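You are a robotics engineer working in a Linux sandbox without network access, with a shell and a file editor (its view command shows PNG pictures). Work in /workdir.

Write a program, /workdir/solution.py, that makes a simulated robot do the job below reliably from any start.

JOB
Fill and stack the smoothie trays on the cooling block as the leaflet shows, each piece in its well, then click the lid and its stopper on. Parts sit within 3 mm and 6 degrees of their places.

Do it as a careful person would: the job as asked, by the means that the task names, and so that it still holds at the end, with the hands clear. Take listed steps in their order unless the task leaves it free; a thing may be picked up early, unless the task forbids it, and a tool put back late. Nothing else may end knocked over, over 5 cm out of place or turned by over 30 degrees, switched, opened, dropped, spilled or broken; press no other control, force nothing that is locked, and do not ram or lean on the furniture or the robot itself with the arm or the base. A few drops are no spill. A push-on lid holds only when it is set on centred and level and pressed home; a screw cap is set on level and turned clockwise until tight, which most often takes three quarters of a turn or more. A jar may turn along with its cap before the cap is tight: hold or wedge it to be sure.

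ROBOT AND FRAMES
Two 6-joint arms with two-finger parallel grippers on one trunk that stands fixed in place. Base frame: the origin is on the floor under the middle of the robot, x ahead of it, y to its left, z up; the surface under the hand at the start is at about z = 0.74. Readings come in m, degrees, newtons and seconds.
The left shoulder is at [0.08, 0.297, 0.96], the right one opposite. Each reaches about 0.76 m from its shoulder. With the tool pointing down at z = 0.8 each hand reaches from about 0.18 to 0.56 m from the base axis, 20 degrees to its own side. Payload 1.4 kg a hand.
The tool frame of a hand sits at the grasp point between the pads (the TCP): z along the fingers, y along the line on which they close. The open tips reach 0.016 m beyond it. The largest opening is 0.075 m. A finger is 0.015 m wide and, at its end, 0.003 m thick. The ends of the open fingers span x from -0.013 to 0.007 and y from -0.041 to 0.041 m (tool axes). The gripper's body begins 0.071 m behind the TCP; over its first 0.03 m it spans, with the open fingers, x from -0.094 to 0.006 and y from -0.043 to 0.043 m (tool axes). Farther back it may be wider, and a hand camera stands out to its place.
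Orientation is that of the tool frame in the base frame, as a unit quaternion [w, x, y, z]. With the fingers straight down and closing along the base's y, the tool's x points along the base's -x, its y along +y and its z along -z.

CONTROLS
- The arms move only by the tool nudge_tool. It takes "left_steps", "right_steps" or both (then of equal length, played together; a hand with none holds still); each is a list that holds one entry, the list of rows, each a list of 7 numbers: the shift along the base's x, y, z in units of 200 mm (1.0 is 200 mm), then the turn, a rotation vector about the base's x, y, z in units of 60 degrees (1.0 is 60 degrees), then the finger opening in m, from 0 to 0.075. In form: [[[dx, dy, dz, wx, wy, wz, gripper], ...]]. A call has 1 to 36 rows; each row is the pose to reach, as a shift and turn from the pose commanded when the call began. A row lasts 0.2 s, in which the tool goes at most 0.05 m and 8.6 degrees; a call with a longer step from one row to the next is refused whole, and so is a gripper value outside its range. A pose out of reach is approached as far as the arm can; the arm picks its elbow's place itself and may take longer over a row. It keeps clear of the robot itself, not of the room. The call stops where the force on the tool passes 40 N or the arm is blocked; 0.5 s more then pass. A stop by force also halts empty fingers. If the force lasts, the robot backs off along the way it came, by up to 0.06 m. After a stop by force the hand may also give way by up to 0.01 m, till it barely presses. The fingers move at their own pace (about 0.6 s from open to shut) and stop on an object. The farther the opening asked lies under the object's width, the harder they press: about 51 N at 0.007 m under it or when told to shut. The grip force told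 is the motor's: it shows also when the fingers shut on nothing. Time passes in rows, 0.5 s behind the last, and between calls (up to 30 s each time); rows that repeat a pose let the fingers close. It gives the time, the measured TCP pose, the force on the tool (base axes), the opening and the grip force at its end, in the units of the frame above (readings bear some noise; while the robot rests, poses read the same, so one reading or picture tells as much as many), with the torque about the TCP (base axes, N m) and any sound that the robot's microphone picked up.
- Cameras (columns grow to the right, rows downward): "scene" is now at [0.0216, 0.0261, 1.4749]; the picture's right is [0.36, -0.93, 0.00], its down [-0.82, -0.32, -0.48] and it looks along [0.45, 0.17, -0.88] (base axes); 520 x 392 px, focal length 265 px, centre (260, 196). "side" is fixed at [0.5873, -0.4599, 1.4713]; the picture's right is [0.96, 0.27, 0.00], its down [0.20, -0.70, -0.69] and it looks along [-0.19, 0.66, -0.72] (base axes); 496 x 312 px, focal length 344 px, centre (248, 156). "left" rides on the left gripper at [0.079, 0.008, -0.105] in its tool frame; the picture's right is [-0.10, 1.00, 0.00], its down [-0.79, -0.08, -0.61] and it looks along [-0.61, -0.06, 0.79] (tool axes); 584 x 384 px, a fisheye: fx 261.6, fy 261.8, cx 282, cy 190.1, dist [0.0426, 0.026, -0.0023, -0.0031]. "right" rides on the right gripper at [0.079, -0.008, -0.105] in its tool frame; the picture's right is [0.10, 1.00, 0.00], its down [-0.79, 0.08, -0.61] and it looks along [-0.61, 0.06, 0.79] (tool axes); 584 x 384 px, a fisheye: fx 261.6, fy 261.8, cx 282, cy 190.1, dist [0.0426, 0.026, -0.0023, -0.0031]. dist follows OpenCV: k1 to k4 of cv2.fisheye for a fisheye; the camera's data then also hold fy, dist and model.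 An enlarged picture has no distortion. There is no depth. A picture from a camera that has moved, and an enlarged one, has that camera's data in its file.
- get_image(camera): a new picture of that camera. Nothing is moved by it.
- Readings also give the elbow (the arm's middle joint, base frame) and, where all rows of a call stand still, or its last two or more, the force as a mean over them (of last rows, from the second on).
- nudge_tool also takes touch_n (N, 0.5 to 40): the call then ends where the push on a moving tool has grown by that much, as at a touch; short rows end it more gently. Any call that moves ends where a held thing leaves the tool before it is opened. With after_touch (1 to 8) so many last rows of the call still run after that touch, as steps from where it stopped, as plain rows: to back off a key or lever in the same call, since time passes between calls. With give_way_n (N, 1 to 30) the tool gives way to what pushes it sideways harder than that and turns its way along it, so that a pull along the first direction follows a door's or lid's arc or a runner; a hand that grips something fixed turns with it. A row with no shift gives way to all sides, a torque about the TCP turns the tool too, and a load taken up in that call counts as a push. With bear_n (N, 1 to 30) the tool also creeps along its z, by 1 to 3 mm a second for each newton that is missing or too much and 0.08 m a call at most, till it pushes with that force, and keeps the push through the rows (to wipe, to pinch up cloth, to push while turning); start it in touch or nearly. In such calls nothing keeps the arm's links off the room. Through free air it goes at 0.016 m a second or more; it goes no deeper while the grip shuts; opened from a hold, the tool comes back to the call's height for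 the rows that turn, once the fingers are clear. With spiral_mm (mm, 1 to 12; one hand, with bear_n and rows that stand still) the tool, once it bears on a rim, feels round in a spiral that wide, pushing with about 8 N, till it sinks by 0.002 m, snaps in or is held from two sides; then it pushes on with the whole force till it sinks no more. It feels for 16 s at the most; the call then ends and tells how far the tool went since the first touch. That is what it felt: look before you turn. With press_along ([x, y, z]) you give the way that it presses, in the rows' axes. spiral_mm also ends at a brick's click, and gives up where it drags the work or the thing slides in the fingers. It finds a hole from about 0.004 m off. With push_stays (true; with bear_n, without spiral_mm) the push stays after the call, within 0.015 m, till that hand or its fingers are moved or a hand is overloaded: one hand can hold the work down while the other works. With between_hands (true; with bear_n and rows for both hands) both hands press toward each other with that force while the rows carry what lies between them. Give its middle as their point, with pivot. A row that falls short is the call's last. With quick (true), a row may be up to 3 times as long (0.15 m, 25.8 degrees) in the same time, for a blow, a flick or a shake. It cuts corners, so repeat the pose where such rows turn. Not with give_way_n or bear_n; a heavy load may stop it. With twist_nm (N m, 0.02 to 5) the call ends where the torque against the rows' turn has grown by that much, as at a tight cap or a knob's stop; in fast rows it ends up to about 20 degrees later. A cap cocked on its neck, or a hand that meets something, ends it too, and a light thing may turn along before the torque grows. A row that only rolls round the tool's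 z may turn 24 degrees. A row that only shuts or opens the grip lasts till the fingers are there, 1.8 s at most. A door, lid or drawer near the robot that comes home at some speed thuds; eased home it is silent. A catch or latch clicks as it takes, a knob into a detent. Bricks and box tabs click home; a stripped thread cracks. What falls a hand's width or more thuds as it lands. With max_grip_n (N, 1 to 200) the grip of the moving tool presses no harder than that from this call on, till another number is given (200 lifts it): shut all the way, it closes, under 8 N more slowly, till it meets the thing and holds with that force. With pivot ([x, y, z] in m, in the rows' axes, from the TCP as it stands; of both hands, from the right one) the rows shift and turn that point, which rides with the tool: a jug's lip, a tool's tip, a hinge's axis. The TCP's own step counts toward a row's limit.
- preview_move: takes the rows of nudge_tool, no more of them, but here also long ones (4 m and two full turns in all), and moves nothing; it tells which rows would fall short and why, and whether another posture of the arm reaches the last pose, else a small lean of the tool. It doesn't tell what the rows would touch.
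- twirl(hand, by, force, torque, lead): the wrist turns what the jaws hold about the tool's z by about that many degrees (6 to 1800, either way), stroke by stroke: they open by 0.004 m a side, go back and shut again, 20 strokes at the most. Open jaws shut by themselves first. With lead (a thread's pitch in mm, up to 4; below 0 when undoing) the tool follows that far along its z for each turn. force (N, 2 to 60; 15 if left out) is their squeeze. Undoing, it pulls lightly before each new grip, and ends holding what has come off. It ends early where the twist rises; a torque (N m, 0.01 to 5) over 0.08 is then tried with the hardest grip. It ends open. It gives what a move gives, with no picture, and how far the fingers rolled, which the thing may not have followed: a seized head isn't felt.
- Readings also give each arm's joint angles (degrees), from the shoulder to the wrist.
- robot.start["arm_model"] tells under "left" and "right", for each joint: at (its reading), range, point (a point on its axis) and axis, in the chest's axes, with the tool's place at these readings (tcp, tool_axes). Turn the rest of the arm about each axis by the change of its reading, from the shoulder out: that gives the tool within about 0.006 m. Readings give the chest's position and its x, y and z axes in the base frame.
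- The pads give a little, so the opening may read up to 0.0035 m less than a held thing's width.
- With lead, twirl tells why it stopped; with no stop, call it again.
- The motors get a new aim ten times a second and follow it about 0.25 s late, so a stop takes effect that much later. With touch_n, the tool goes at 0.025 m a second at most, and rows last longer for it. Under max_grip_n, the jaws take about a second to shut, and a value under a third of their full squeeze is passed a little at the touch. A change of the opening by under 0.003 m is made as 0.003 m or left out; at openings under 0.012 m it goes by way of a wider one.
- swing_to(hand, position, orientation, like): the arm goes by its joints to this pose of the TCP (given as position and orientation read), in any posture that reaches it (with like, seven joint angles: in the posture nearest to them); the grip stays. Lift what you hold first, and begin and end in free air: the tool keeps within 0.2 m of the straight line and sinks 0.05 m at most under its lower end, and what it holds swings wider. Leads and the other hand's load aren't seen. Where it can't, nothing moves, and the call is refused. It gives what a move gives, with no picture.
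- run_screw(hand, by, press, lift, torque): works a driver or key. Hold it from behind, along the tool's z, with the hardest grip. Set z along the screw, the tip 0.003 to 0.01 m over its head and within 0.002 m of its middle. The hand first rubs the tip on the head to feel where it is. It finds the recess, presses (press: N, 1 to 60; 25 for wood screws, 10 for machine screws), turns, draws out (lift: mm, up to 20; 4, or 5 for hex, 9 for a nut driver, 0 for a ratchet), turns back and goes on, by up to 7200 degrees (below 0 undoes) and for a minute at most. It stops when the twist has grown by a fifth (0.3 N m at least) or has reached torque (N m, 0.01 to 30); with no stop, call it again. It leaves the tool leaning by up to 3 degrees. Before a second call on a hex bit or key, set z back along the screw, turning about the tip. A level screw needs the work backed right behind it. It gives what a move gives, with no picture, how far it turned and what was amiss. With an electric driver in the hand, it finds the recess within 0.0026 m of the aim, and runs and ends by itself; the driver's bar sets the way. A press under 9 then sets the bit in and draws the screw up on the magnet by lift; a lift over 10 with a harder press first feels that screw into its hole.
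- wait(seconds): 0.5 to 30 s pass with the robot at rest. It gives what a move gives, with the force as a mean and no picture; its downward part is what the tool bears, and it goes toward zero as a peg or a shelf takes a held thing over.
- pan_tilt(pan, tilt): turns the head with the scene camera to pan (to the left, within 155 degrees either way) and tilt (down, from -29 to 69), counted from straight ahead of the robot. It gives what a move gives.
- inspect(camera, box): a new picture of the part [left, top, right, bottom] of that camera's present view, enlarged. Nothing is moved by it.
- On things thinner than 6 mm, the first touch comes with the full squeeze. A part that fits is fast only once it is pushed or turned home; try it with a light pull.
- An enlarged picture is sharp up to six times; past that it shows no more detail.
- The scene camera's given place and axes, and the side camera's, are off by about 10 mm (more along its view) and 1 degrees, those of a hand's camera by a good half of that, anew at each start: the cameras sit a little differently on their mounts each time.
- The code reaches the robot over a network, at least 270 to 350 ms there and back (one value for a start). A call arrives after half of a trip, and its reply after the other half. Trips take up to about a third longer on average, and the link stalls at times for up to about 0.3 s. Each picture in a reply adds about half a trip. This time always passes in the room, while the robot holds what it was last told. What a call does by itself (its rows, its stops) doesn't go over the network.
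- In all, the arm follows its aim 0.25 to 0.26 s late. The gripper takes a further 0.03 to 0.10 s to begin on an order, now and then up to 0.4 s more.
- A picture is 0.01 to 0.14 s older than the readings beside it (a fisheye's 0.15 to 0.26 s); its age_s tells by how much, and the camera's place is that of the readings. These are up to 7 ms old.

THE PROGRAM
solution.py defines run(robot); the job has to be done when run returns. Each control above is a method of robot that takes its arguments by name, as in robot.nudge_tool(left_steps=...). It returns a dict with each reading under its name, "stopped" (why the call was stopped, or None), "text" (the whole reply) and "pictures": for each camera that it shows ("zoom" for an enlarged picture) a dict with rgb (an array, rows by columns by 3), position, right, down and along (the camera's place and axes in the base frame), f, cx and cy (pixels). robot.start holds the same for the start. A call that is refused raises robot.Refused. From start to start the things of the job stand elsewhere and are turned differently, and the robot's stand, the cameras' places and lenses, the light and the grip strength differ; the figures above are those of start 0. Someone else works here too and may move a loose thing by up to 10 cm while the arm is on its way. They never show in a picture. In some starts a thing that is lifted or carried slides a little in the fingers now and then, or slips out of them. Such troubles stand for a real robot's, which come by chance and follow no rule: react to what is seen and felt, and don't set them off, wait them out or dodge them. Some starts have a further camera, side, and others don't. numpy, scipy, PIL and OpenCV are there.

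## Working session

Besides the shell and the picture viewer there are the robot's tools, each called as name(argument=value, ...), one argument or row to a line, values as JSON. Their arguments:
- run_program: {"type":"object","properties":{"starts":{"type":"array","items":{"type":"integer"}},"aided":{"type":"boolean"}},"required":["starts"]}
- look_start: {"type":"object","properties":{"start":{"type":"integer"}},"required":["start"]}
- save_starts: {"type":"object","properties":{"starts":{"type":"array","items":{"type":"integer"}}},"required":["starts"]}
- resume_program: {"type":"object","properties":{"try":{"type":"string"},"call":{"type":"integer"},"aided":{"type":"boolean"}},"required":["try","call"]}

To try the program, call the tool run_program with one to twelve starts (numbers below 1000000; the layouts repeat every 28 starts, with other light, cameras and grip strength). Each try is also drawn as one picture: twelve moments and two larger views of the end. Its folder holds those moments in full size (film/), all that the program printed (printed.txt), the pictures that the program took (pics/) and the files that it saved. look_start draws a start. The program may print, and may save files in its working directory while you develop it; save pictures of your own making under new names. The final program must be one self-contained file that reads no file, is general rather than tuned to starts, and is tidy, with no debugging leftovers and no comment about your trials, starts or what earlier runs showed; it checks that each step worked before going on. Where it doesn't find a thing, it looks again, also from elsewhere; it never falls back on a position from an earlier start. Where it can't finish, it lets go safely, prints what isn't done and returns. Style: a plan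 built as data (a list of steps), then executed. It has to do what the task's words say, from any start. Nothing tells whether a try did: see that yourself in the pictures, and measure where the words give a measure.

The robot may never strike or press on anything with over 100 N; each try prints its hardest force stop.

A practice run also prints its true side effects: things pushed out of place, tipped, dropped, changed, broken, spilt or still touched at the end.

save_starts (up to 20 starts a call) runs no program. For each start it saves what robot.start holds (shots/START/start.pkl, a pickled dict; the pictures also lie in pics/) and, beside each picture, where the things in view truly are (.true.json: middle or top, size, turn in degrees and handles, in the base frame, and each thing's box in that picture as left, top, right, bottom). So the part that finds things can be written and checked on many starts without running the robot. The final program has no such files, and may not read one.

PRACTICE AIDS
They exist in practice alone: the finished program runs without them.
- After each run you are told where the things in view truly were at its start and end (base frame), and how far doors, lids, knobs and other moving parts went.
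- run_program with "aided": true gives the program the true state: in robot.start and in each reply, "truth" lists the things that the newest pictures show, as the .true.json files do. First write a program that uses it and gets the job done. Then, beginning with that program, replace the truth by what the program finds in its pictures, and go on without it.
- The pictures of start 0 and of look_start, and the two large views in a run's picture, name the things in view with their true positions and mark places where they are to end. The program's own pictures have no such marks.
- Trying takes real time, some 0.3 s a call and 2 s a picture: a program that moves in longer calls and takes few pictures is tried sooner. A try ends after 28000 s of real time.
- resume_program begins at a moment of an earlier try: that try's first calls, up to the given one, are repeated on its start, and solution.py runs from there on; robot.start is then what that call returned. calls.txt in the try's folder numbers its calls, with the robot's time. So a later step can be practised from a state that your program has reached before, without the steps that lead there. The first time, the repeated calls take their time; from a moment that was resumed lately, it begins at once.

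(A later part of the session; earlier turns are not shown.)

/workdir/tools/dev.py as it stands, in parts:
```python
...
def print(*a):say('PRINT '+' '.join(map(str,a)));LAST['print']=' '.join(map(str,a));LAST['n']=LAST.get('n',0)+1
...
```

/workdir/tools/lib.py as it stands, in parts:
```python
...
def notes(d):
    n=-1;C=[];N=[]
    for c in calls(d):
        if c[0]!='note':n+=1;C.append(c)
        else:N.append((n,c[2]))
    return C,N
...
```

run_program(
  starts=[149,151,155,162,165,167,161,163,148,153,158,164],
  aided=true,
)

```text
start 149: the program ran to its end; ended at 1971 s after 1043 calls; force stops 0; side effects: none; picture: runs/039_start149/film.png
truly, at the start (base frame, m): cooling block middle [0.553, 0.241, 0.755], turned -97.0 degrees; yellow freezer tray middle [0.575, 0.62, 0.768], turned -90.0 degrees; banana round middle [0.432, -0.086, 0.76], turned 10.0 degrees; banana round middle [0.429, -0.028, 0.76], turned 13.0 degrees; banana round middle [0.384, 0.131, 0.75], turned -9.0 degrees; large date middle [0.484, -0.03, 0.758], turned -8.0 degrees; large date middle [0.485, 0.027, 0.758], turned 0.0 degrees; green freezer tray middle [0.54, 0.432, 0.768], turned 0.0 degrees; banana round middle [0.432, 0.082, 0.76], turned 11.0 degrees; dried apricot middle [0.409, 0.02, 0.758], turned 174.0 degrees; banana round middle [0.336, -0.143, 0.76], turned -4.0 degrees; brazil nut middle [0.516, -0.141, 0.758], turned -146.0 degrees; brazil nut middle [0.486, -0.088, 0.758], turned 1.0 degrees; pink freezer tray middle [0.415, 0.62, 0.768], turned -90.0 degrees; dried apricot middle [0.345, 0.03, 0.758], turned -142.0 degrees; banana round middle [0.376, -0.084, 0.76], turned -11.0 degrees
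truly, at the end (base frame, m): cooling block middle [0.553, 0.24, 0.755], turned -98.0 degrees; yellow freezer tray middle [0.552, 0.24, 0.783], turned -98.0 degrees; banana round middle [0.584, 0.287, 0.813], turned 64.0 degrees; banana round middle [0.585, 0.289, 0.782], turned 56.0 degrees; banana round middle [0.519, 0.192, 0.782], turned 79.0 degrees; large date middle [0.574, 0.186, 0.842], turned 83.0 degrees; large date middle [0.529, 0.292, 0.842], turned 83.0 degrees; green freezer tray middle [0.552, 0.24, 0.814], turned -98.0 degrees; banana round middle [0.552, 0.24, 0.782], turned 21.0 degrees; dried apricot middle [0.519, 0.191, 0.842], turned -160.0 degrees; banana round middle [0.551, 0.239, 0.844], turned 77.0 degrees; brazil nut middle [0.572, 0.187, 0.811], turned -97.0 degrees; brazil nut middle [0.531, 0.293, 0.811], turned -99.0 degrees; pink freezer tray middle [0.552, 0.24, 0.845], turned -98.0 degrees; dried apricot middle [0.586, 0.287, 0.842], turned -155.0 degrees; banana round middle [0.517, 0.192, 0.813], turned 31.0 degrees
cpu 73 prints 1 All steps are done.

start 151: the program ran to its end; ended at 2241 s after 1165 calls; force stops 0; side effects: none; picture: runs/039_start151/film.png
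truly, at the start (base frame, m): cooling block middle [0.488, 0.183, 0.755], turned 99.0 degrees; yellow freezer tray middle [0.623, 0.566, 0.768], turned -90.0 degrees; banana round middle [0.482, -0.136, 0.76], turned 10.0 degrees; banana round middle [0.479, -0.078, 0.76], turned 13.0 degrees; banana round middle [0.595, -0.167, 0.76], turned 177.0 degrees; large date middle [0.534, -0.08, 0.758], turned -8.0 degrees; large date middle [0.535, -0.023, 0.758], turned 0.0 degrees; green freezer tray middle [0.484, 0.385, 0.768], turned 1.0 degrees; banana round middle [0.482, 0.032, 0.76], turned 11.0 degrees; dried apricot middle [0.48, -0.024, 0.758], turned -170.0 degrees; banana round middle [0.372, -0.154, 0.755], turned 91.0 degrees; brazil nut middle [0.698, -0.223, 0.758], turned 62.0 degrees; brazil nut middle [0.432, -0.188, 0.758], turned 100.0 degrees; pink freezer tray middle [0.463, 0.566, 0.768], turned -90.0 degrees; dried apricot middle [0.424, -0.024, 0.758], turned -18.0 degrees; banana round middle [0.426, -0.134, 0.76], turned -11.0 degrees
truly, at the end (base frame, m): cooling block middle [0.487, 0.183, 0.755], turned 99.0 degrees; yellow freezer tray middle [0.487, 0.184, 0.783], turned -81.0 degrees; banana round middle [0.469, 0.129, 0.813], turned 46.0 degrees; banana round middle [0.468, 0.13, 0.782], turned 25.0 degrees; banana round middle [0.485, 0.184, 0.844], turned -124.0 degrees; large date middle [0.522, 0.139, 0.842], turned 100.0 degrees; large date middle [0.521, 0.138, 0.78], turned -79.0 degrees; green freezer tray middle [0.486, 0.184, 0.814], turned -81.0 degrees; banana round middle [0.486, 0.184, 0.782], turned 39.0 degrees; dried apricot middle [0.467, 0.129, 0.842], turned -164.0 degrees; banana round middle [0.505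, 0.239, 0.813], turned -154.0 degrees; brazil nut middle [0.451, 0.228, 0.811], turned 99.0 degrees; brazil nut middle [0.522, 0.14, 0.811], turned 99.0 degrees; pink freezer tray middle [0.486, 0.185, 0.845], turned -81.0 degrees; dried apricot middle [0.505, 0.241, 0.842], turned 31.0 degrees; banana round middle [0.504, 0.24, 0.782], turned 40.0 degrees
cpu 80 prints 3 All steps are done.

start 155: the program ran to its end; ended at 1842 s after 959 calls; force stops 0; side effects: pack yellow date broken; picture: runs/039_start155/film.png
truly, at the start (base frame, m): cooling block middle [0.456, 0.102, 0.755], turned -178.0 degrees; yellow freezer tray middle [0.525, 0.47, 0.768], turned -90.0 degrees; banana round middle [0.328, -0.277, 0.76], turned 12.0 degrees; banana round middle [0.348, -0.224, 0.76], turned -8.0 degrees; banana round middle [0.382, -0.122, 0.76], turned 11.0 degrees; large date middle [0.434, -0.18, 0.758], turned -8.0 degrees; large date middle [0.435, -0.123, 0.758], turned 0.0 degrees; green freezer tray middle [0.49, 0.282, 0.768], turned 0.0 degrees; banana round middle [0.382, -0.068, 0.76], turned 11.0 degrees; dried apricot middle [0.271, -0.202, 0.751], turned -16.0 degrees; banana round middle [0.272, -0.267, 0.755], turned -126.0 degrees; brazil nut middle [0.435, -0.29, 0.758], turned -1.0 degrees; brazil nut middle [0.58, -0.313, 0.758], turned 166.0 degrees; pink freezer tray middle [0.356, 0.532, 0.768], turned -72.0 degrees; dried apricot middle [0.324, -0.149, 0.758], turned 96.0 degrees; banana round middle [0.441, -0.238, 0.76], turned 116.0 degrees
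truly, at the end (base frame, m): cooling block middle [0.456, 0.102, 0.755], turned -178.0 degrees; yellow freezer tray middle [0.456, 0.101, 0.783], turned -178.0 degrees; banana round middle [0.508, 0.076, 0.813], turned 104.0 degrees; banana round middle [0.509, 0.076, 0.782], turned 9.0 degrees; banana round middle [0.403, 0.128, 0.782], turned -43.0 degrees; large date middle [0.406, 0.069, 0.78], turned 2.0 degrees; large date middle [0.515, 0.296, 0.758], turned 170.0 degrees; green freezer tray middle [0.455, 0.1, 0.814], turned 2.0 degrees; banana round middle [0.456, 0.1, 0.782], turned 6.0 degrees; dried apricot middle [0.271, -0.202, 0.751], turned -16.0 degrees; banana round middle [0.272, -0.267, 0.755], turned -126.0 degrees; brazil nut middle [0.504, 0.131, 0.811], turned -178.0 degrees; brazil nut middle [0.405, 0.07, 0.811], turned -178.0 degrees; pink freezer tray middle [0.455, 0.099, 0.845], turned -178.0 degrees; dried apricot middle [0.324, -0.149, 0.758], turned 96.0 degrees; banana round middle [0.403, 0.126, 0.813], turned -168.0 degrees
cpu 74 prints 11 Not done: date in the pink tray (long 1); date in the pink tray (long

start 162: the program ran to its end; ended at 2478 s after 1243 calls; force stops 0; side effects: pack yellow banana broken; picture: runs/039_start162/film.png
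truly, at the start (base frame, m): cooling block middle [0.382, 0.123, 0.755], turned -167.0 degrees; yellow freezer tray middle [0.472, 0.518, 0.768], turned -90.0 degrees; banana round middle [0.332, -0.187, 0.76], turned 10.0 degrees; banana round middle [0.329, -0.129, 0.76], turned 13.0 degrees; banana round middle [0.332, -0.072, 0.76], turned 11.0 degrees; large date middle [0.384, -0.13, 0.758], turned -8.0 degrees; large date middle [0.385, -0.073, 0.758], turned 0.0 degrees; green freezer tray middle [0.406, 0.332, 0.768], turned -168.0 degrees; banana round middle [0.332, -0.018, 0.76], turned 11.0 degrees; dried apricot middle [0.277, -0.131, 0.758], turned -10.0 degrees; banana round middle [0.276, -0.24, 0.76], turned -16.0 degrees; brazil nut middle [0.45, -0.236, 0.758], turned 128.0 degrees; brazil nut middle [0.359, -0.252, 0.758], turned 73.0 degrees; pink freezer tray middle [0.312, 0.519, 0.768], turned -90.0 degrees; dried apricot middle [0.222, -0.115, 0.751], turned 44.0 degrees; banana round middle [0.276, -0.184, 0.76], turned -11.0 degrees
truly, at the end (base frame, m): cooling block middle [0.382, 0.123, 0.755], turned -167.0 degrees; yellow freezer tray middle [0.382, 0.124, 0.783], turned -167.0 degrees; banana round middle [0.477, 0.326, 0.761], turned -44.0 degrees; banana round middle [0.438, 0.109, 0.782], turned -30.0 degrees; banana round middle [0.325, 0.138, 0.782], turned -64.0 degrees; large date middle [0.425, 0.165, 0.842], turned 13.0 degrees; large date middle [0.34, 0.085, 0.78], turned 13.0 degrees; green freezer tray middle [0.382, 0.125, 0.814], turned -167.0 degrees; banana round middle [0.382, 0.123, 0.782], turned 38.0 degrees; dried apricot middle [0.277, -0.131, 0.758], turned -10.0 degrees; banana round middle [0.439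, 0.11, 0.813], turned 3.0 degrees; brazil nut middle [0.339, 0.085, 0.811], turned -167.0 degrees; brazil nut middle [0.424, 0.164, 0.811], turned 13.0 degrees; pink freezer tray middle [0.383, 0.125, 0.845], turned -167.0 degrees; dried apricot middle [0.222, -0.115, 0.751], turned 44.0 degrees; banana round middle [0.325, 0.14, 0.813], turned -14.0 degrees
cpu 136 prints 16 Not done: banana in the pink tray (middle); apricot in the pink tray (

start 165: the program ran to its end; ended at 3949 s after 2220 calls; force stops 0; side effects: pack pink date broken; picture: runs/039_start165/film.png
truly, at the start (base frame, m): cooling block middle [0.463, 0.236, 0.755], turned -87.0 degrees; yellow freezer tray middle [0.514, 0.62, 0.768], turned -92.0 degrees; banana round middle [0.382, -0.087, 0.76], turned 10.0 degrees; banana round middle [0.379, -0.029, 0.76], turned 13.0 degrees; banana round middle [0.382, 0.028, 0.76], turned 11.0 degrees; large date middle [0.434, -0.03, 0.758], turned -8.0 degrees; large date middle [0.435, 0.027, 0.758], turned 0.0 degrees; green freezer tray middle [0.407, 0.416, 0.768], turned 175.0 degrees; banana round middle [0.382, 0.082, 0.76], turned 11.0 degrees; dried apricot middle [0.327, -0.031, 0.758], turned -10.0 degrees; banana round middle [0.336, -0.152, 0.76], turned 83.0 degrees; brazil nut middle [0.435, -0.14, 0.758], turned -1.0 degrees; brazil nut middle [0.436, -0.088, 0.758], turned 1.0 degrees; pink freezer tray middle [0.354, 0.625, 0.768], turned -92.0 degrees; dried apricot middle [0.324, 0.026, 0.758], turned -18.0 degrees; banana round middle [0.275, -0.089, 0.755], turned 173.0 degrees
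truly, at the end (base frame, m): cooling block middle [0.463, 0.236, 0.755], turned -88.0 degrees; yellow freezer tray middle [0.462, 0.236, 0.783], turned -88.0 degrees; banana round middle [0.435, 0.184, 0.813], turned 37.0 degrees; banana round middle [0.438, 0.182, 0.782], turned -11.0 degrees; banana round middle [0.488, 0.289, 0.782], turned -124.0 degrees; large date middle [0.493, 0.186, 0.78], turned -87.0 degrees; large date middle [0.431, 0.284, 0.78], turned -87.0 degrees; green freezer tray middle [0.462, 0.236, 0.814], turned 92.0 degrees; banana round middle [0.463, 0.235, 0.782], turned 19.0 degrees; dried apricot middle [0.327, -0.031, 0.758], turned -10.0 degrees; banana round middle [0.336, -0.152, 0.76], turned 83.0 degrees; brazil nut middle [0.493, 0.188, 0.811], turned -88.0 degrees; brazil nut middle [0.431, 0.285, 0.811], turned -88.0 degrees; pink freezer tray middle [0.462, 0.236, 0.845], turned -87.0 degrees; dried apricot middle [0.324, 0.026, 0.758], turned -18.0 degrees; banana round middle [0.487, 0.289, 0.813], turned -14.0 degrees
cpu 222 prints 17 Not done: date in the pink tray (long 2); banana in the pink tray (mid

start 167: the program ran to its end; ended at 2481 s after 1271 calls; force stops 0; side effects: pack pink date broken; picture: runs/039_start167/film.png
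truly, at the start (base frame, m): cooling block middle [0.52, 0.118, 0.755], turned 5.0 degrees; yellow freezer tray middle [0.66, 0.515, 0.768], turned -36.0 degrees; banana round middle [0.432, -0.187, 0.76], turned 10.0 degrees; banana round middle [0.429, -0.129, 0.76], turned 13.0 degrees; banana round middle [0.485, -0.015, 0.76], turned -148.0 degrees; large date middle [0.491, -0.138, 0.758], turned 164.0 degrees; large date middle [0.449, -0.073, 0.758], turned -83.0 degrees; green freezer tray middle [0.54, 0.332, 0.768], turned 0.0 degrees; banana round middle [0.403, -0.026, 0.76], turned -21.0 degrees; dried apricot middle [0.377, -0.131, 0.758], turned -10.0 degrees; banana round middle [0.376, -0.24, 0.76], turned -16.0 degrees; brazil nut middle [0.485, -0.24, 0.758], turned -1.0 degrees; brazil nut middle [0.486, -0.188, 0.758], turned 1.0 degrees; pink freezer tray middle [0.415, 0.52, 0.768], turned -90.0 degrees; dried apricot middle [0.346, -0.061, 0.758], turned -44.0 degrees; banana round middle [0.376, -0.184, 0.76], turned -11.0 degrees
truly, at the end (base frame, m): cooling block middle [0.52, 0.118, 0.755], turned 5.0 degrees; yellow freezer tray middle [0.519, 0.118, 0.783], turned 5.0 degrees; banana round middle [0.432, -0.187, 0.76], turned 10.0 degrees; banana round middle [0.465, 0.141, 0.782], turned -27.0 degrees; banana round middle [0.52, 0.117, 0.782], turned -144.0 degrees; large date middle [0.566, 0.151, 0.78], turned -173.0 degrees; large date middle [0.472, 0.085, 0.78], turned 5.0 degrees; green freezer tray middle [0.518, 0.119, 0.814], turned 5.0 degrees; banana round middle [0.573, 0.097, 0.782], turned 5.0 degrees; dried apricot middle [0.52, 0.117, 0.811], turned 15.0 degrees; banana round middle [0.572, 0.096, 0.813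], turned 105.0 degrees; brazil nut middle [0.566, 0.154, 0.811], turned 5.0 degrees; brazil nut middle [0.47, 0.087, 0.811], turned 4.0 degrees; pink freezer tray middle [0.518, 0.119, 0.845], turned -175.0 degrees; dried apricot middle [0.346, -0.061, 0.758], turned -44.0 degrees; banana round middle [0.463, 0.141, 0.813], turned -17.0 degrees
cpu 100 prints 15 Not done: date in the pink tray (long 1); date in the pink tray (long

start 161: the program ran to its end; ended at 3918 s after 2250 calls; force stops 0; side effects: none; picture: runs/039_start161/film.png
truly, at the start (base frame, m): cooling block middle [0.459, 0.183, 0.755], turned -88.0 degrees; yellow freezer tray middle [0.548, 0.569, 0.768], turned 66.0 degrees; banana round middle [0.348, -0.201, 0.76], turned 130.0 degrees; banana round middle [0.379, -0.079, 0.76], turned 13.0 degrees; banana round middle [0.431, -0.019, 0.76], turned 105.0 degrees; large date middle [0.447, -0.078, 0.758], turned -59.0 degrees; large date middle [0.263, -0.098, 0.749], turned 96.0 degrees; green freezer tray middle [0.488, 0.38, 0.768], turned 1.0 degrees; banana round middle [0.363, -0.005, 0.76], turned 68.0 degrees; dried apricot middle [0.327, -0.081, 0.758], turned -10.0 degrees; banana round middle [0.26, -0.198, 0.755], turned -101.0 degrees; brazil nut middle [0.435, -0.19, 0.758], turned -1.0 degrees; brazil nut middle [0.436, -0.138, 0.758], turned 1.0 degrees; pink freezer tray middle [0.361, 0.566, 0.768], turned -89.0 degrees; dried apricot middle [0.297, 0.015, 0.758], turned 154.0 degrees; banana round middle [0.326, -0.134, 0.76], turned -11.0 degrees
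truly, at the end (base frame, m): cooling block middle [0.459, 0.183, 0.755], turned -88.0 degrees; yellow freezer tray middle [0.458, 0.184, 0.783], turned 92.0 degrees; banana round middle [0.432, 0.131, 0.813], turned 175.0 degrees; banana round middle [0.484, 0.236, 0.782], turned 68.0 degrees; banana round middle [0.458, 0.184, 0.782], turned 137.0 degrees; large date middle [0.489, 0.134, 0.78], turned -88.0 degrees; large date middle [0.263, -0.098, 0.749], turned 96.0 degrees; green freezer tray middle [0.458, 0.184, 0.814], turned -88.0 degrees; banana round middle [0.432, 0.13, 0.782], turned 117.0 degrees; dried apricot middle [0.327, -0.081, 0.758], turned -10.0 degrees; banana round middle [0.26, -0.198, 0.755], turned -101.0 degrees; brazil nut middle [0.489, 0.135, 0.811], turned -88.0 degrees; brazil nut middle [0.428, 0.233, 0.811], turned 92.0 degrees; pink freezer tray middle [0.457, 0.185, 0.845], turned 92.0 degrees; dried apricot middle [0.297, 0.015, 0.758], turned 154.0 degrees; banana round middle [0.482, 0.237, 0.813], turned 35.0 degrees
cpu 237 prints 15 Not done: date in the pink tray (long 2); banana in the pink tray (mid

start 163: the program ran to its end; ended at 3320 s after 1794 calls; force stops 0; side effects: pack yellow date broken; pack pink banana broken; picture: runs/039_start163/film.png
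truly, at the start (base frame, m): cooling block middle [0.461, 0.185, 0.755], turned -95.0 degrees; yellow freezer tray middle [0.525, 0.57, 0.768], turned -90.0 degrees; banana round middle [0.382, -0.137, 0.76], turned 10.0 degrees; banana round middle [0.335, -0.093, 0.76], turned -1.0 degrees; banana round middle [0.33, -0.02, 0.76], turned -115.0 degrees; large date middle [0.434, -0.08, 0.758], turned -8.0 degrees; large date middle [0.275, -0.09, 0.749], turned -93.0 degrees; green freezer tray middle [0.49, 0.382, 0.768], turned 0.0 degrees; banana round middle [0.348, 0.075, 0.755], turned -143.0 degrees; dried apricot middle [0.444, -0.023, 0.758], turned -102.0 degrees; banana round middle [0.274, -0.188, 0.755], turned 101.0 degrees; brazil nut middle [0.435, -0.19, 0.758], turned -1.0 degrees; brazil nut middle [0.436, -0.138, 0.758], turned 1.0 degrees; pink freezer tray middle [0.337, 0.56, 0.768], turned -74.0 degrees; dried apricot middle [0.271, -0.021, 0.751], turned -116.0 degrees; banana round middle [0.275, 0.059, 0.755], turned 150.0 degrees
truly, at the end (base frame, m): cooling block middle [0.461, 0.185, 0.755], turned -95.0 degrees; yellow freezer tray middle [0.461, 0.185, 0.783], turned -95.0 degrees; banana round middle [0.427, 0.137, 0.813], turned 32.0 degrees; banana round middle [0.492, 0.235, 0.813], turned 59.0 degrees; banana round middle [0.429, 0.136, 0.782], turned -71.0 degrees; large date middle [0.483, 0.135, 0.78], turned -95.0 degrees; large date middle [0.329, -0.069, 0.757], turned -31.0 degrees; green freezer tray middle [0.46, 0.186, 0.814], turned -95.0 degrees; banana round middle [0.46, 0.186, 0.782], turned 1.0 degrees; dried apricot middle [0.46, 0.185, 0.811], turned -76.0 degrees; banana round middle [0.273,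 -0.188, 0.755], turned 101.0 degrees; brazil nut middle [0.484, 0.133, 0.811], turned -95.0 degrees; brazil nut middle [0.436, 0.238, 0.811], turned 84.0 degrees; pink freezer tray middle [0.459, 0.185, 0.845], turned -95.0 degrees; dried apricot middle [0.271, -0.021, 0.751], turned -116.0 degrees; banana round middle [0.492, 0.235, 0.782], turned 133.0 degrees
cpu 167 prints 16 Not done: date in the pink tray (long 2); banana in the pink tray (mid

start 148: the program ran to its end; ended at 1582 s after 822 calls; force stops 0; side effects: none; picture: runs/039_start148/film.png
truly, at the start (base frame, m): cooling block middle [0.426, 0.282, 0.755], turned 100.0 degrees; yellow freezer tray middle [0.475, 0.67, 0.768], turned -90.0 degrees; banana round middle [0.332, -0.037, 0.76], turned 10.0 degrees; banana round middle [0.329, 0.021, 0.76], turned 13.0 degrees; banana round middle [0.332, 0.078, 0.76], turned 11.0 degrees; large date middle [0.384, 0.02, 0.758], turned -8.0 degrees; large date middle [0.385, 0.077, 0.758], turned 0.0 degrees; green freezer tray middle [0.332, 0.494, 0.768], turned 0.0 degrees; banana round middle [0.332, 0.132, 0.76], turned 11.0 degrees; dried apricot middle [0.277, 0.019, 0.758], turned -10.0 degrees; banana round middle [0.438, -0.083, 0.76], turned 79.0 degrees; brazil nut middle [0.385, -0.09, 0.758], turned -1.0 degrees; brazil nut middle [0.386, -0.038, 0.758], turned 1.0 degrees; pink freezer tray middle [0.297, 0.706, 0.768], turned -72.0 degrees; dried apricot middle [0.225, 0.063, 0.753], turned 84.0 degrees; banana round middle [0.214, -0.037, 0.755], turned 39.0 degrees
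truly, at the end (base frame, m): cooling block middle [0.426, 0.282, 0.755], turned 100.0 degrees; yellow freezer tray middle [0.426, 0.283, 0.783], turned -80.0 degrees; banana round middle [0.443, 0.34, 0.813], turned 74.0 degrees; banana round middle [0.442, 0.339, 0.782], turned 46.0 degrees; banana round middle [0.407, 0.227, 0.782], turned 81.0 degrees; large date middle [0.387, 0.327, 0.842], turned -80.0 degrees; large date middle [0.464, 0.238, 0.78], turned -80.0 degrees; green freezer tray middle [0.425, 0.283, 0.814], turned -80.0 degrees; banana round middle [0.426, 0.282, 0.782], turned 30.0 degrees; dried apricot middle [0.405, 0.227, 0.842], turned 48.0 degrees; banana round middle [0.406, 0.226, 0.813], turned 97.0 degrees; brazil nut middle [0.387, 0.327, 0.811], turned -81.0 degrees; brazil nut middle [0.463, 0.24, 0.811], turned -80.0 degrees; pink freezer tray middle [0.424, 0.284, 0.845], turned -80.0 degrees; dried apricot middle [0.442, 0.339, 0.842], turned 16.0 degrees; banana round middle [0.425, 0.284, 0.844], turned 136.0 degrees
cpu 61 prints 1 All steps are done.

start 153: the program ran to its end; ended at 1938 s after 960 calls; force stops 0; side effects: pack pink date broken; picture: runs/039_start153/film.png
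truly, at the start (base frame, m): cooling block middle [0.515, 0.194, 0.755], turned -88.0 degrees; yellow freezer tray middle [0.575, 0.57, 0.768], turned -90.0 degrees; banana round middle [0.432, -0.136, 0.76], turned 10.0 degrees; banana round middle [0.429, -0.078, 0.76], turned 13.0 degrees; banana round middle [0.432, -0.021, 0.76], turned 11.0 degrees; large date middle [0.484, -0.08, 0.758], turned -8.0 degrees; large date middle [0.485, -0.023, 0.758], turned 0.0 degrees; green freezer tray middle [0.54, 0.382, 0.768], turned 0.0 degrees; banana round middle [0.482, 0.043, 0.76], turned 69.0 degrees; dried apricot middle [0.377, -0.08, 0.758], turned -10.0 degrees; banana round middle [0.371, -0.21, 0.76], turned 165.0 degrees; brazil nut middle [0.529, -0.182, 0.758], turned -139.0 degrees; brazil nut middle [0.486, -0.138, 0.758], turned 1.0 degrees; pink freezer tray middle [0.415, 0.57, 0.768], turned -90.0 degrees; dried apricot middle [0.558, 0.032, 0.758], turned -2.0 degrees; banana round middle [0.337, -0.151, 0.76], turned 29.0 degrees
truly, at the end (base frame, m): cooling block middle [0.515, 0.194, 0.755], turned -88.0 degrees; yellow freezer tray middle [0.514, 0.195, 0.783], turned -88.0 degrees; banana round middle [0.538, 0.249, 0.813], turned 67.0 degrees; banana round middle [0.538, 0.248, 0.782], turned 41.0 degrees; banana round middle [0.489, 0.143, 0.782], turned 22.0 degrees; large date middle [0.482, 0.245, 0.842], turned -88.0 degrees; large date middle [0.482, 0.244, 0.78], turned -87.0 degrees; green freezer tray middle [0.513, 0.195, 0.814], turned -88.0 degrees; banana round middle [0.513, 0.193, 0.782], turned 155.0 degrees; dried apricot middle [0.378, -0.08, 0.758], turned -10.0 degrees; banana round middle [0.371, -0.21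, 0.76], turned 165.0 degrees; brazil nut middle [0.482, 0.244, 0.811], turned -88.0 degrees; brazil nut middle [0.543, 0.146, 0.811], turned -88.0 degrees; pink freezer tray middle [0.513, 0.196, 0.845], turned -88.0 degrees; dried apricot middle [0.558, 0.032, 0.758], turned -2.0 degrees; banana round middle [0.487, 0.143, 0.813], turned 75.0 degrees
cpu 73 prints 3 Not done: date in the pink tray (long 2); banana in the pink tray (mid

start 158: the program ran to its end; ended at 2096 s after 1150 calls; force stops 0; side effects: none; picture: runs/039_start158/film.png
truly, at the start (base frame, m): cooling block middle [0.396, 0.142, 0.755], turned -162.0 degrees; yellow freezer tray middle [0.619, 0.515, 0.766], turned 77.0 degrees; banana round middle [0.447, -0.215, 0.76], turned 49.0 degrees; banana round middle [0.379, -0.129, 0.76], turned 13.0 degrees; banana round middle [0.382, -0.072, 0.76], turned 11.0 degrees; large date middle [0.44, -0.14, 0.758], turned 67.0 degrees; large date middle [0.435, -0.073, 0.758], turned 0.0 degrees; green freezer tray middle [0.49, 0.332, 0.768], turned 0.0 degrees; banana round middle [0.382, -0.018, 0.76], turned 11.0 degrees; dried apricot middle [0.327, -0.131, 0.758], turned -10.0 degrees; banana round middle [0.326, -0.24, 0.76], turned -16.0 degrees; brazil nut middle [0.606, -0.271, 0.758], turned 15.0 degrees; brazil nut middle [0.508, -0.24, 0.758], turned -102.0 degrees; pink freezer tray middle [0.365, 0.52, 0.768], turned -90.0 degrees; dried apricot middle [0.275, -0.06, 0.753], turned 73.0 degrees; banana round middle [0.275, -0.177, 0.755], turned -6.0 degrees
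truly, at the end (base frame, m): cooling block middle [0.396, 0.142, 0.755], turned -162.0 degrees; yellow freezer tray middle [0.397, 0.143, 0.783], turned 18.0 degrees; banana round middle [0.399, 0.143, 0.844], turned 86.0 degrees; banana round middle [0.455, 0.134, 0.782], turned 49.0 degrees; banana round middle [0.34, 0.152, 0.782], turned 142.0 degrees; large date middle [0.36, 0.1, 0.842], turned 18.0 degrees; large date middle [0.359, 0.1, 0.78], turned -162.0 degrees; green freezer tray middle [0.398, 0.143, 0.814], turned 18.0 degrees; banana round middle [0.396, 0.143, 0.782], turned -44.0 degrees; dried apricot middle [0.34, 0.151, 0.842], turned -11.0 degrees; banana round middle [0.456, 0.133, 0.813], turned 65.0 degrees; brazil nut middle [0.36, 0.1, 0.811], turned -163.0 degrees; brazil nut middle [0.436, 0.186, 0.811], turned 18.0 degrees; pink freezer tray middle [0.398, 0.143, 0.845], turned -162.0 degrees; dried apricot middle [0.454, 0.133, 0.842], turned 79.0 degrees; banana round middle [0.34, 0.153, 0.813], turned 113.0 degrees
cpu 85 prints 19 Not done: stopper on the lid

start 164: the program ran to its end; ended at 2001 s after 1055 calls; force stops 0; side effects: none; picture: runs/039_start164/film.png
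truly, at the start (base frame, m): cooling block middle [0.391, 0.153, 0.755], turned 168.0 degrees; yellow freezer tray middle [0.525, 0.52, 0.768], turned -90.0 degrees; banana round middle [0.382, -0.186, 0.76], turned 10.0 degrees; banana round middle [0.379, -0.128, 0.76], turned 13.0 degrees; banana round middle [0.382, -0.071, 0.76], turned 11.0 degrees; large date middle [0.436, -0.049, 0.758], turned 141.0 degrees; large date middle [0.273, -0.074, 0.748], turned -99.0 degrees; green freezer tray middle [0.49, 0.332, 0.768], turned 0.0 degrees; banana round middle [0.272, -0.162, 0.755], turned 12.0 degrees; dried apricot middle [0.327, -0.13, 0.758], turned -10.0 degrees; banana round middle [0.437, -0.25, 0.76], turned -100.0 degrees; brazil nut middle [0.563, -0.257, 0.758], turned -132.0 degrees; brazil nut middle [0.447, 0.031, 0.751], turned 93.0 degrees; pink freezer tray middle [0.352, 0.546, 0.768], turned 177.0 degrees; dried apricot middle [0.324, -0.074, 0.758], turned -18.0 degrees; banana round middle [0.326, -0.184, 0.76], turned -11.0 degrees
truly, at the end (base frame, m): cooling block middle [0.39, 0.155, 0.755], turned 167.0 degrees; yellow freezer tray middle [0.39, 0.155, 0.783], turned 167.0 degrees; banana round middle [0.388, 0.157, 0.844], turned 36.0 degrees; banana round middle [0.345, 0.193, 0.782], turned -26.0 degrees; banana round middle [0.39, 0.155, 0.782], turned -55.0 degrees; large date middle [0.444, 0.173, 0.78], turned 167.0 degrees; large date middle [0.443, 0.174, 0.842], turned -12.0 degrees; green freezer tray middle [0.389, 0.156, 0.814], turned -13.0 degrees; banana round middle [0.344, 0.195, 0.813], turned 14.0 degrees; dried apricot middle [0.432, 0.118, 0.842], turned 17.0 degrees; banana round middle [0.434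, 0.118, 0.813], turned -46.0 degrees; brazil nut middle [0.445, 0.174, 0.811], turned -13.0 degrees; brazil nut middle [0.334, 0.138, 0.811], turned 169.0 degrees; pink freezer tray middle [0.389, 0.157, 0.845], turned 167.0 degrees; dried apricot middle [0.344, 0.196, 0.842], turned -120.0 degrees; banana round middle [0.434, 0.118, 0.782], turned -24.0 degrees
cpu 86 prints 3 All steps are done.
```

```bash
cd /workdir && tools/r tools/grade.py 039
```

```text
039_start148 calls 823 t 1578 snaps 2 thuds [] | true 12 off 1.2/1.8 yaw 1 tilt 0 | +0+1+0 -1+0-0 -1+1+0 | seen 2.2mm 5.0deg
    822 All steps are done.
039_start149 calls 1044 t 1968 snaps 2 thuds [] | true 12 off 1.2/2.1 yaw 1 tilt 0 | -1+0+0 +0+0-0 +0+0+0 | seen 2.2mm 2.6deg
    1043 All steps are done.
039_start151 calls 1166 t 2238 snaps 2 thuds [] | true 12 off 1.3/2.7 yaw 2 tilt 0 | +0+1+0 -1+0-0 +0+1+0 | seen 2.1mm 4.7deg
    1047 lid on pink: lid did not click
    1090 stopper on lid: fingers did not get round stopper
    1165 All steps are done.
039_start153 calls 961 t 1934 snaps 0 thuds [] | true 9 off 1.1/2.2 yaw 1 tilt 0 | -1+1+0 -1+0-0 +0+1+0 | seen 1.8mm 6.6deg
    593 date pink (long 2): date is not hand as it should be
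    953 date pink (long 2): no date is within reach
    960 Not done: date pink (long 2); banana pink (middle); apricot pink (round 1); apricot pink (
039_start155 calls 960 t 1838 snaps 0 thuds [] | true 8 off 1.2/1.8 yaw 0 tilt 0 | +0-1+0 -1-1-0 +0-1+0 | seen 1.7mm 0.7deg
    142 date yellow (long 2): date is not hand as it should be
    750 date pink (long 1): fingers did not get round date ,772
    792 date pink (long 1): (right hand): held thing left tool
    849 date pink (long 1): fingers did not get round date
    862 date pink (long 1): date is no longer where it was
    884 date pink (long 1): date is not hand as it should be
    898 date pink (long 1): date is no longer where it was
    923 date pink (long 1): date is not hand as it should be ,950
    959 Not done: date pink (long 1); date pink (long 2); banana pink (middle); apricot pink (roun
039_start158 calls 1151 t 2061 snaps 1 thuds [] | true 12 off 0.6/1.8 yaw 1 tilt 0 | +1+1+0 +1+0-0 +0+0+0 | seen 3.1mm 1.7deg
    146 date yellow (long 2): (right hand): held thing left tool ,162 ,179
    980 lid on pink: lid did not click ,1005
    1081 stopper on lid: (left hand): held thing left tool
    1090 stopper on lid: no stopper is within reach ,1095 ,1100 ,1105 ,1110 ,1115 ,1120 ,1125 ,1130 ,1135 ,1140 ,1145
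    1150 Not done: stopper on lid
039_start161 calls 2251 t 3913 snaps 0 thuds [] | true 8 off 1.0/1.4 yaw 0 tilt 0 | -1+1+0 +0+0-0 -1+1+0 | seen 1.9mm 1.8deg
    790 date pink (long 2): no date is in sight ,904 ,1015 ,1129 ,1234 ,1339 ,1452 ,1565 ,1679 ,1793 ,1907 ,2016 ,2130 ,2242
    2250 Not done: date pink (long 2); banana pink (middle); apricot pink (round 1); apricot pink (
039_start162 calls 1244 t 2474 snaps 0 thuds [] | true 9 off 0.5/1.0 yaw 0 tilt 0 | +0+1+0 +0+1-0 +1+0+0 | seen 1.1mm 0.9deg
    441 banana green (round 1): banana is not hand as it should be
    534 banana green (round 2): fingers did not close on banana
    548 banana green (round 2): banana does not look as it did
    575 banana green (round 2): banana is not hand as it should be
    662 banana green (round 2): fingers did not get round banana
    947 banana pink (middle): fingers did not get round banana
    978 banana pink (middle): (left hand): held thing left tool
    1012 banana pink (middle): fingers did not get round banana ,1032 ,1111 ,1131 ,1151
    1211 banana pink (middle): (left hand): arm was blocked (hand on something outside)
    1215 banana pink (middle): (left hand): held thing left tool
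    1236 banana pink (middle): fingers did not get round banana
    1243 Not done: banana pink (middle); apricot pink (round 1); apricot pink (round 2); lid on pin
039_start163 calls 1795 t 3316 snaps 0 thuds [] | true 9 off 0.8/3.4 yaw 1 tilt 1 | +0+0+0 -1+1-0 -1-1+0 | seen 2.3mm 4.8deg
    206 banana yellow (round 1): banana is not hand as it should be
    363 green on yellow: fingers did not get round green
    608 banana green (round 1): (left hand): held thing left tool
    812 date pink (long 1): date is not hand as it should be
    951 date pink (long 2): date is not hand as it should be
    1002 date pink (long 2): no date is within reach
    1024 date pink (long 2): date is not hand as it should be ,1042
    1157 date pink (long 2): no date is in sight ,1262 ,1367 ,1472 ,1577 ,1682 ,1787
    1794 Not done: date pink (long 2); banana pink (middle); apricot pink (round 1); apricot pink (
039_start164 calls 1056 t 1998 snaps 2 thuds [] | true 12 off 1.1/1.9 yaw 2 tilt 0 | +0+0+0 -1+1-0 +0+1+0 | seen 3.1mm 5.4deg
    350 nut green (long 1): nut is no longer where it was ,365
    1055 All steps are done.
039_start165 calls 2221 t 3946 snaps 0 thuds [] | true 9 off 1.0/2.0 yaw 1 tilt 0 | -1+0+0 +0+0-0 +0+0+0 | seen 1.9mm 1.8deg
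    100 date yellow (long 1): (left hand): held thing left tool
    236 banana yellow (round 1): (left hand): held thing left tool
    836 date pink (long 2): no date is in sight ,941 ,1047 ,1153 ,1259 ,1365 ,1471 ,1577 ,1683 ,1789 ,1895 ,2001 ,2107 ,2213
    2220 Not done: date pink (long 2); banana pink (middle); apricot pink (round 1); apricot pink (
039_start167 calls 1272 t 2477 snaps 0 thuds [] | true 10 off 1.1/2.8 yaw 2 tilt 0 | -1+0+0 -1+1-0 +0+0+0 | seen 2.1mm 1.5deg
    150 date yellow (long 1): date is not hand as it should be
    169 date yellow (long 1): date is no longer where it was ,186 ,203
    390 date yellow (long 2): fingers did not get round date
    838 banana green (round 1): (left hand): held thing left tool
    1015 date pink (long 1): fingers did not get round date
    1045 date pink (long 1): date is not hand as it should be ,1089
    1220 date pink (long 1): date does not look as it did ,1231 ,1242 ,1253 ,1264
    1271 Not done: date pink (long 1); date pink (long 2); banana pink (middle); apricot pink (roun
```

```bash
cd /workdir && cat >> tools/t19.py <<'E'
def grips(d,a,b):
    C,N=notes(d);out=[]
    for n in range(a,b+1):
        c=C[n]
        if c[0]=='nudge_tool':h='left' if 'left_steps' in c[1] else 'right';o=f"{c[1][h+'_steps'][0][-1][-1]*1e3:.1f}"
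        elif c[0]=='swing_to':h=c[1]['hand'];o='SW'
        else:continue
        out.append(f"{n}:{o}>{c[2][h+'_finger_gap']*1e3:.1f}/{c[2][h+'_finger_force']}"+('!' if c[2]['stopped'] else ''))
    print(d[9:],*out)
def lastshut(d,n):
    C,N=notes(d);return max(m for m,k in N if m<=n and k.get('msg','').startswith('shut'))
E
tools/r <<'E'
from t19 import *
for s,ns in {153:[593],155:[142],158:[146,162,179,1081],162:[441],163:[206,608,812],165:[100,236],167:[150,838]}.items():
    d=f'039_start{s}'
    for n in ns:grips(d,lastshut(d,n)-1,n+3)
E
```

```text
153 590:30.8>30.7/0.0 591:0.0>18.6/6.4 592:18.3>18.2/0.0 594:18.3>18.2/0.2 595:0.0>0.0/8.8 596:0.0>0.0/9.0
155 139:30.8>30.8/0.1 140:0.0>18.7/5.0 141:18.4>18.3/0.1 143:18.4>18.3/0.0 144:0.0>0.0/39.0 145:0.0>0.0/39.5
158 129:31.6>31.5/0.2 130:0.0>19.2/3.4 131:18.9>19.2/3.3 133:18.9>19.2/3.1 134:SW>19.2/3.3 137:18.9>19.2/2.7 138:18.9>19.2/3.0 141:18.9>19.2/2.8 142:18.9>19.2/3.9 143:18.9>19.2/3.1 146:18.9>19.2/3.8! 147:18.9>19.2/2.9! 148:SW>19.2/3.1 149:18.9>19.2/2.9
158 129:31.6>31.5/0.2 130:0.0>19.2/3.4 131:18.9>19.2/3.3 133:18.9>19.2/3.1 134:SW>19.2/3.3 137:18.9>19.2/2.7 138:18.9>19.2/3.0 141:18.9>19.2/2.8 142:18.9>19.2/3.9 143:18.9>19.2/3.1 146:18.9>19.2/3.8! 147:18.9>19.2/2.9! 148:SW>19.2/3.1 149:18.9>19.2/2.9 150:18.9>19.2/2.7 152:18.9>19.2/3.1 153:SW>19.2/2.6 156:18.9>18.9/3.2 157:18.9>18.9/3.4 160:18.9>18.9/3.2 161:18.9>19.2/3.1 162:18.9>18.9/2.2! 163:18.9>18.9/3.4 164:SW>18.9/3.4 165:18.9>18.9/2.6
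158 129:31.6>31.5/0.2 130:0.0>19.2/3.4 131:18.9>19.2/3.3 133:18.9>19.2/3.1 134:SW>19.2/3.3 137:18.9>19.2/2.7 138:18.9>19.2/3.0 141:18.9>19.2/2.8 142:18.9>19.2/3.9 143:18.9>19.2/3.1 146:18.9>19.2/3.8! 147:18.9>19.2/2.9! 148:SW>19.2/3.1 149:18.9>19.2/2.9 150:18.9>19.2/2.7 152:18.9>19.2/3.1 153:SW>19.2/2.6 156:18.9>18.9/3.2 157:18.9>18.9/3.4 160:18.9>18.9/3.2 161:18.9>19.2/3.1 162:18.9>18.9/2.2! 163:18.9>18.9/3.4 164:SW>18.9/3.4 165:18.9>18.9/2.6 166:18.9>18.9/2.4 168:18.9>18.9/3.6 169:SW>18.9/3.0 172:18.9>18.9/3.3 173:18.9>18.9/2.7 174:18.9>18.9/2.9 177:18.9>18.9/2.4 178:18.9>19.2/2.9 179:18.9>19.2/2.6! 180:18.9>18.9/3.1 181:SW>18.9/3.2 182:18.9>18.9/3.0
158 1072:30.0>30.1/0.1 1073:0.0>12.6/49.9 1074:0.0>12.6/49.8 1076:0.0>12.6/49.8 1077:SW>12.6/50.3 1080:0.0>12.6/50.2 1081:0.0>0.0/38.4! 1082:0.0>0.0/38.6 1083:SW>0.0/38.7 1084:0.0>0.0/38.9
162 438:42.0>40.6/0.1 439:0.0>26.3/5.9 440:26.0>26.3/0.1 442:26.0>26.3/0.0 443:0.0>0.0/28.1 444:0.0>0.0/28.4
163 203:42.0>42.4/0.1 204:0.0>28.3/5.8 205:28.0>28.3/0.1 207:28.0>28.3/0.1 208:0.0>0.0/43.9 209:0.0>0.0/43.7
163 593:42.0>41.4/0.0 594:0.0>29.3/3.5 595:29.0>29.3/3.6 597:29.0>29.3/3.4 598:SW>29.3/4.0 601:29.0>29.3/3.2 602:29.0>29.3/3.2 605:29.0>29.3/4.2 608:29.0>29.3/3.7! 609:29.0>29.3/3.6 610:SW>29.3/3.2 611:29.0>29.3/3.6
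163 809:31.6>30.0/0.0 810:0.0>18.6/6.2 811:18.3>18.4/0.1 813:18.3>18.4/0.0 814:0.0>0.0/0.0 815:0.0>0.0/0.0
165 96:31.6>31.4/0.0 97:0.0>19.0/3.5 98:18.7>19.0/3.6 100:18.7>16.8/0.0! 101:18.7>16.8/0.1 102:SW>16.8/0.1 103:18.7>16.8/0.0
165 223:42.0>42.3/0.0 224:0.0>29.7/1.7 225:29.4>29.7/1.9 227:29.4>29.7/2.1 228:SW>29.7/1.2 231:29.4>29.7/1.4 232:29.4>29.7/1.4 233:29.4>29.7/0.7 236:29.4>29.4/0.7! 237:29.4>29.7/0.9 238:SW>29.7/1.0 239:29.4>29.7/1.5
167 147:31.6>32.1/0.1 148:0.0>18.6/4.6 149:18.3>18.8/0.1 151:18.3>18.8/0.1 152:0.0>0.0/0.1 153:0.0>0.0/0.0
167 834:42.0>41.9/0.1 835:0.0>29.5/2.9 836:29.2>29.5/2.4 838:29.2>29.7/2.3! 839:29.2>29.7/1.5 840:SW>29.7/1.6 841:29.2>29.7/1.8
```

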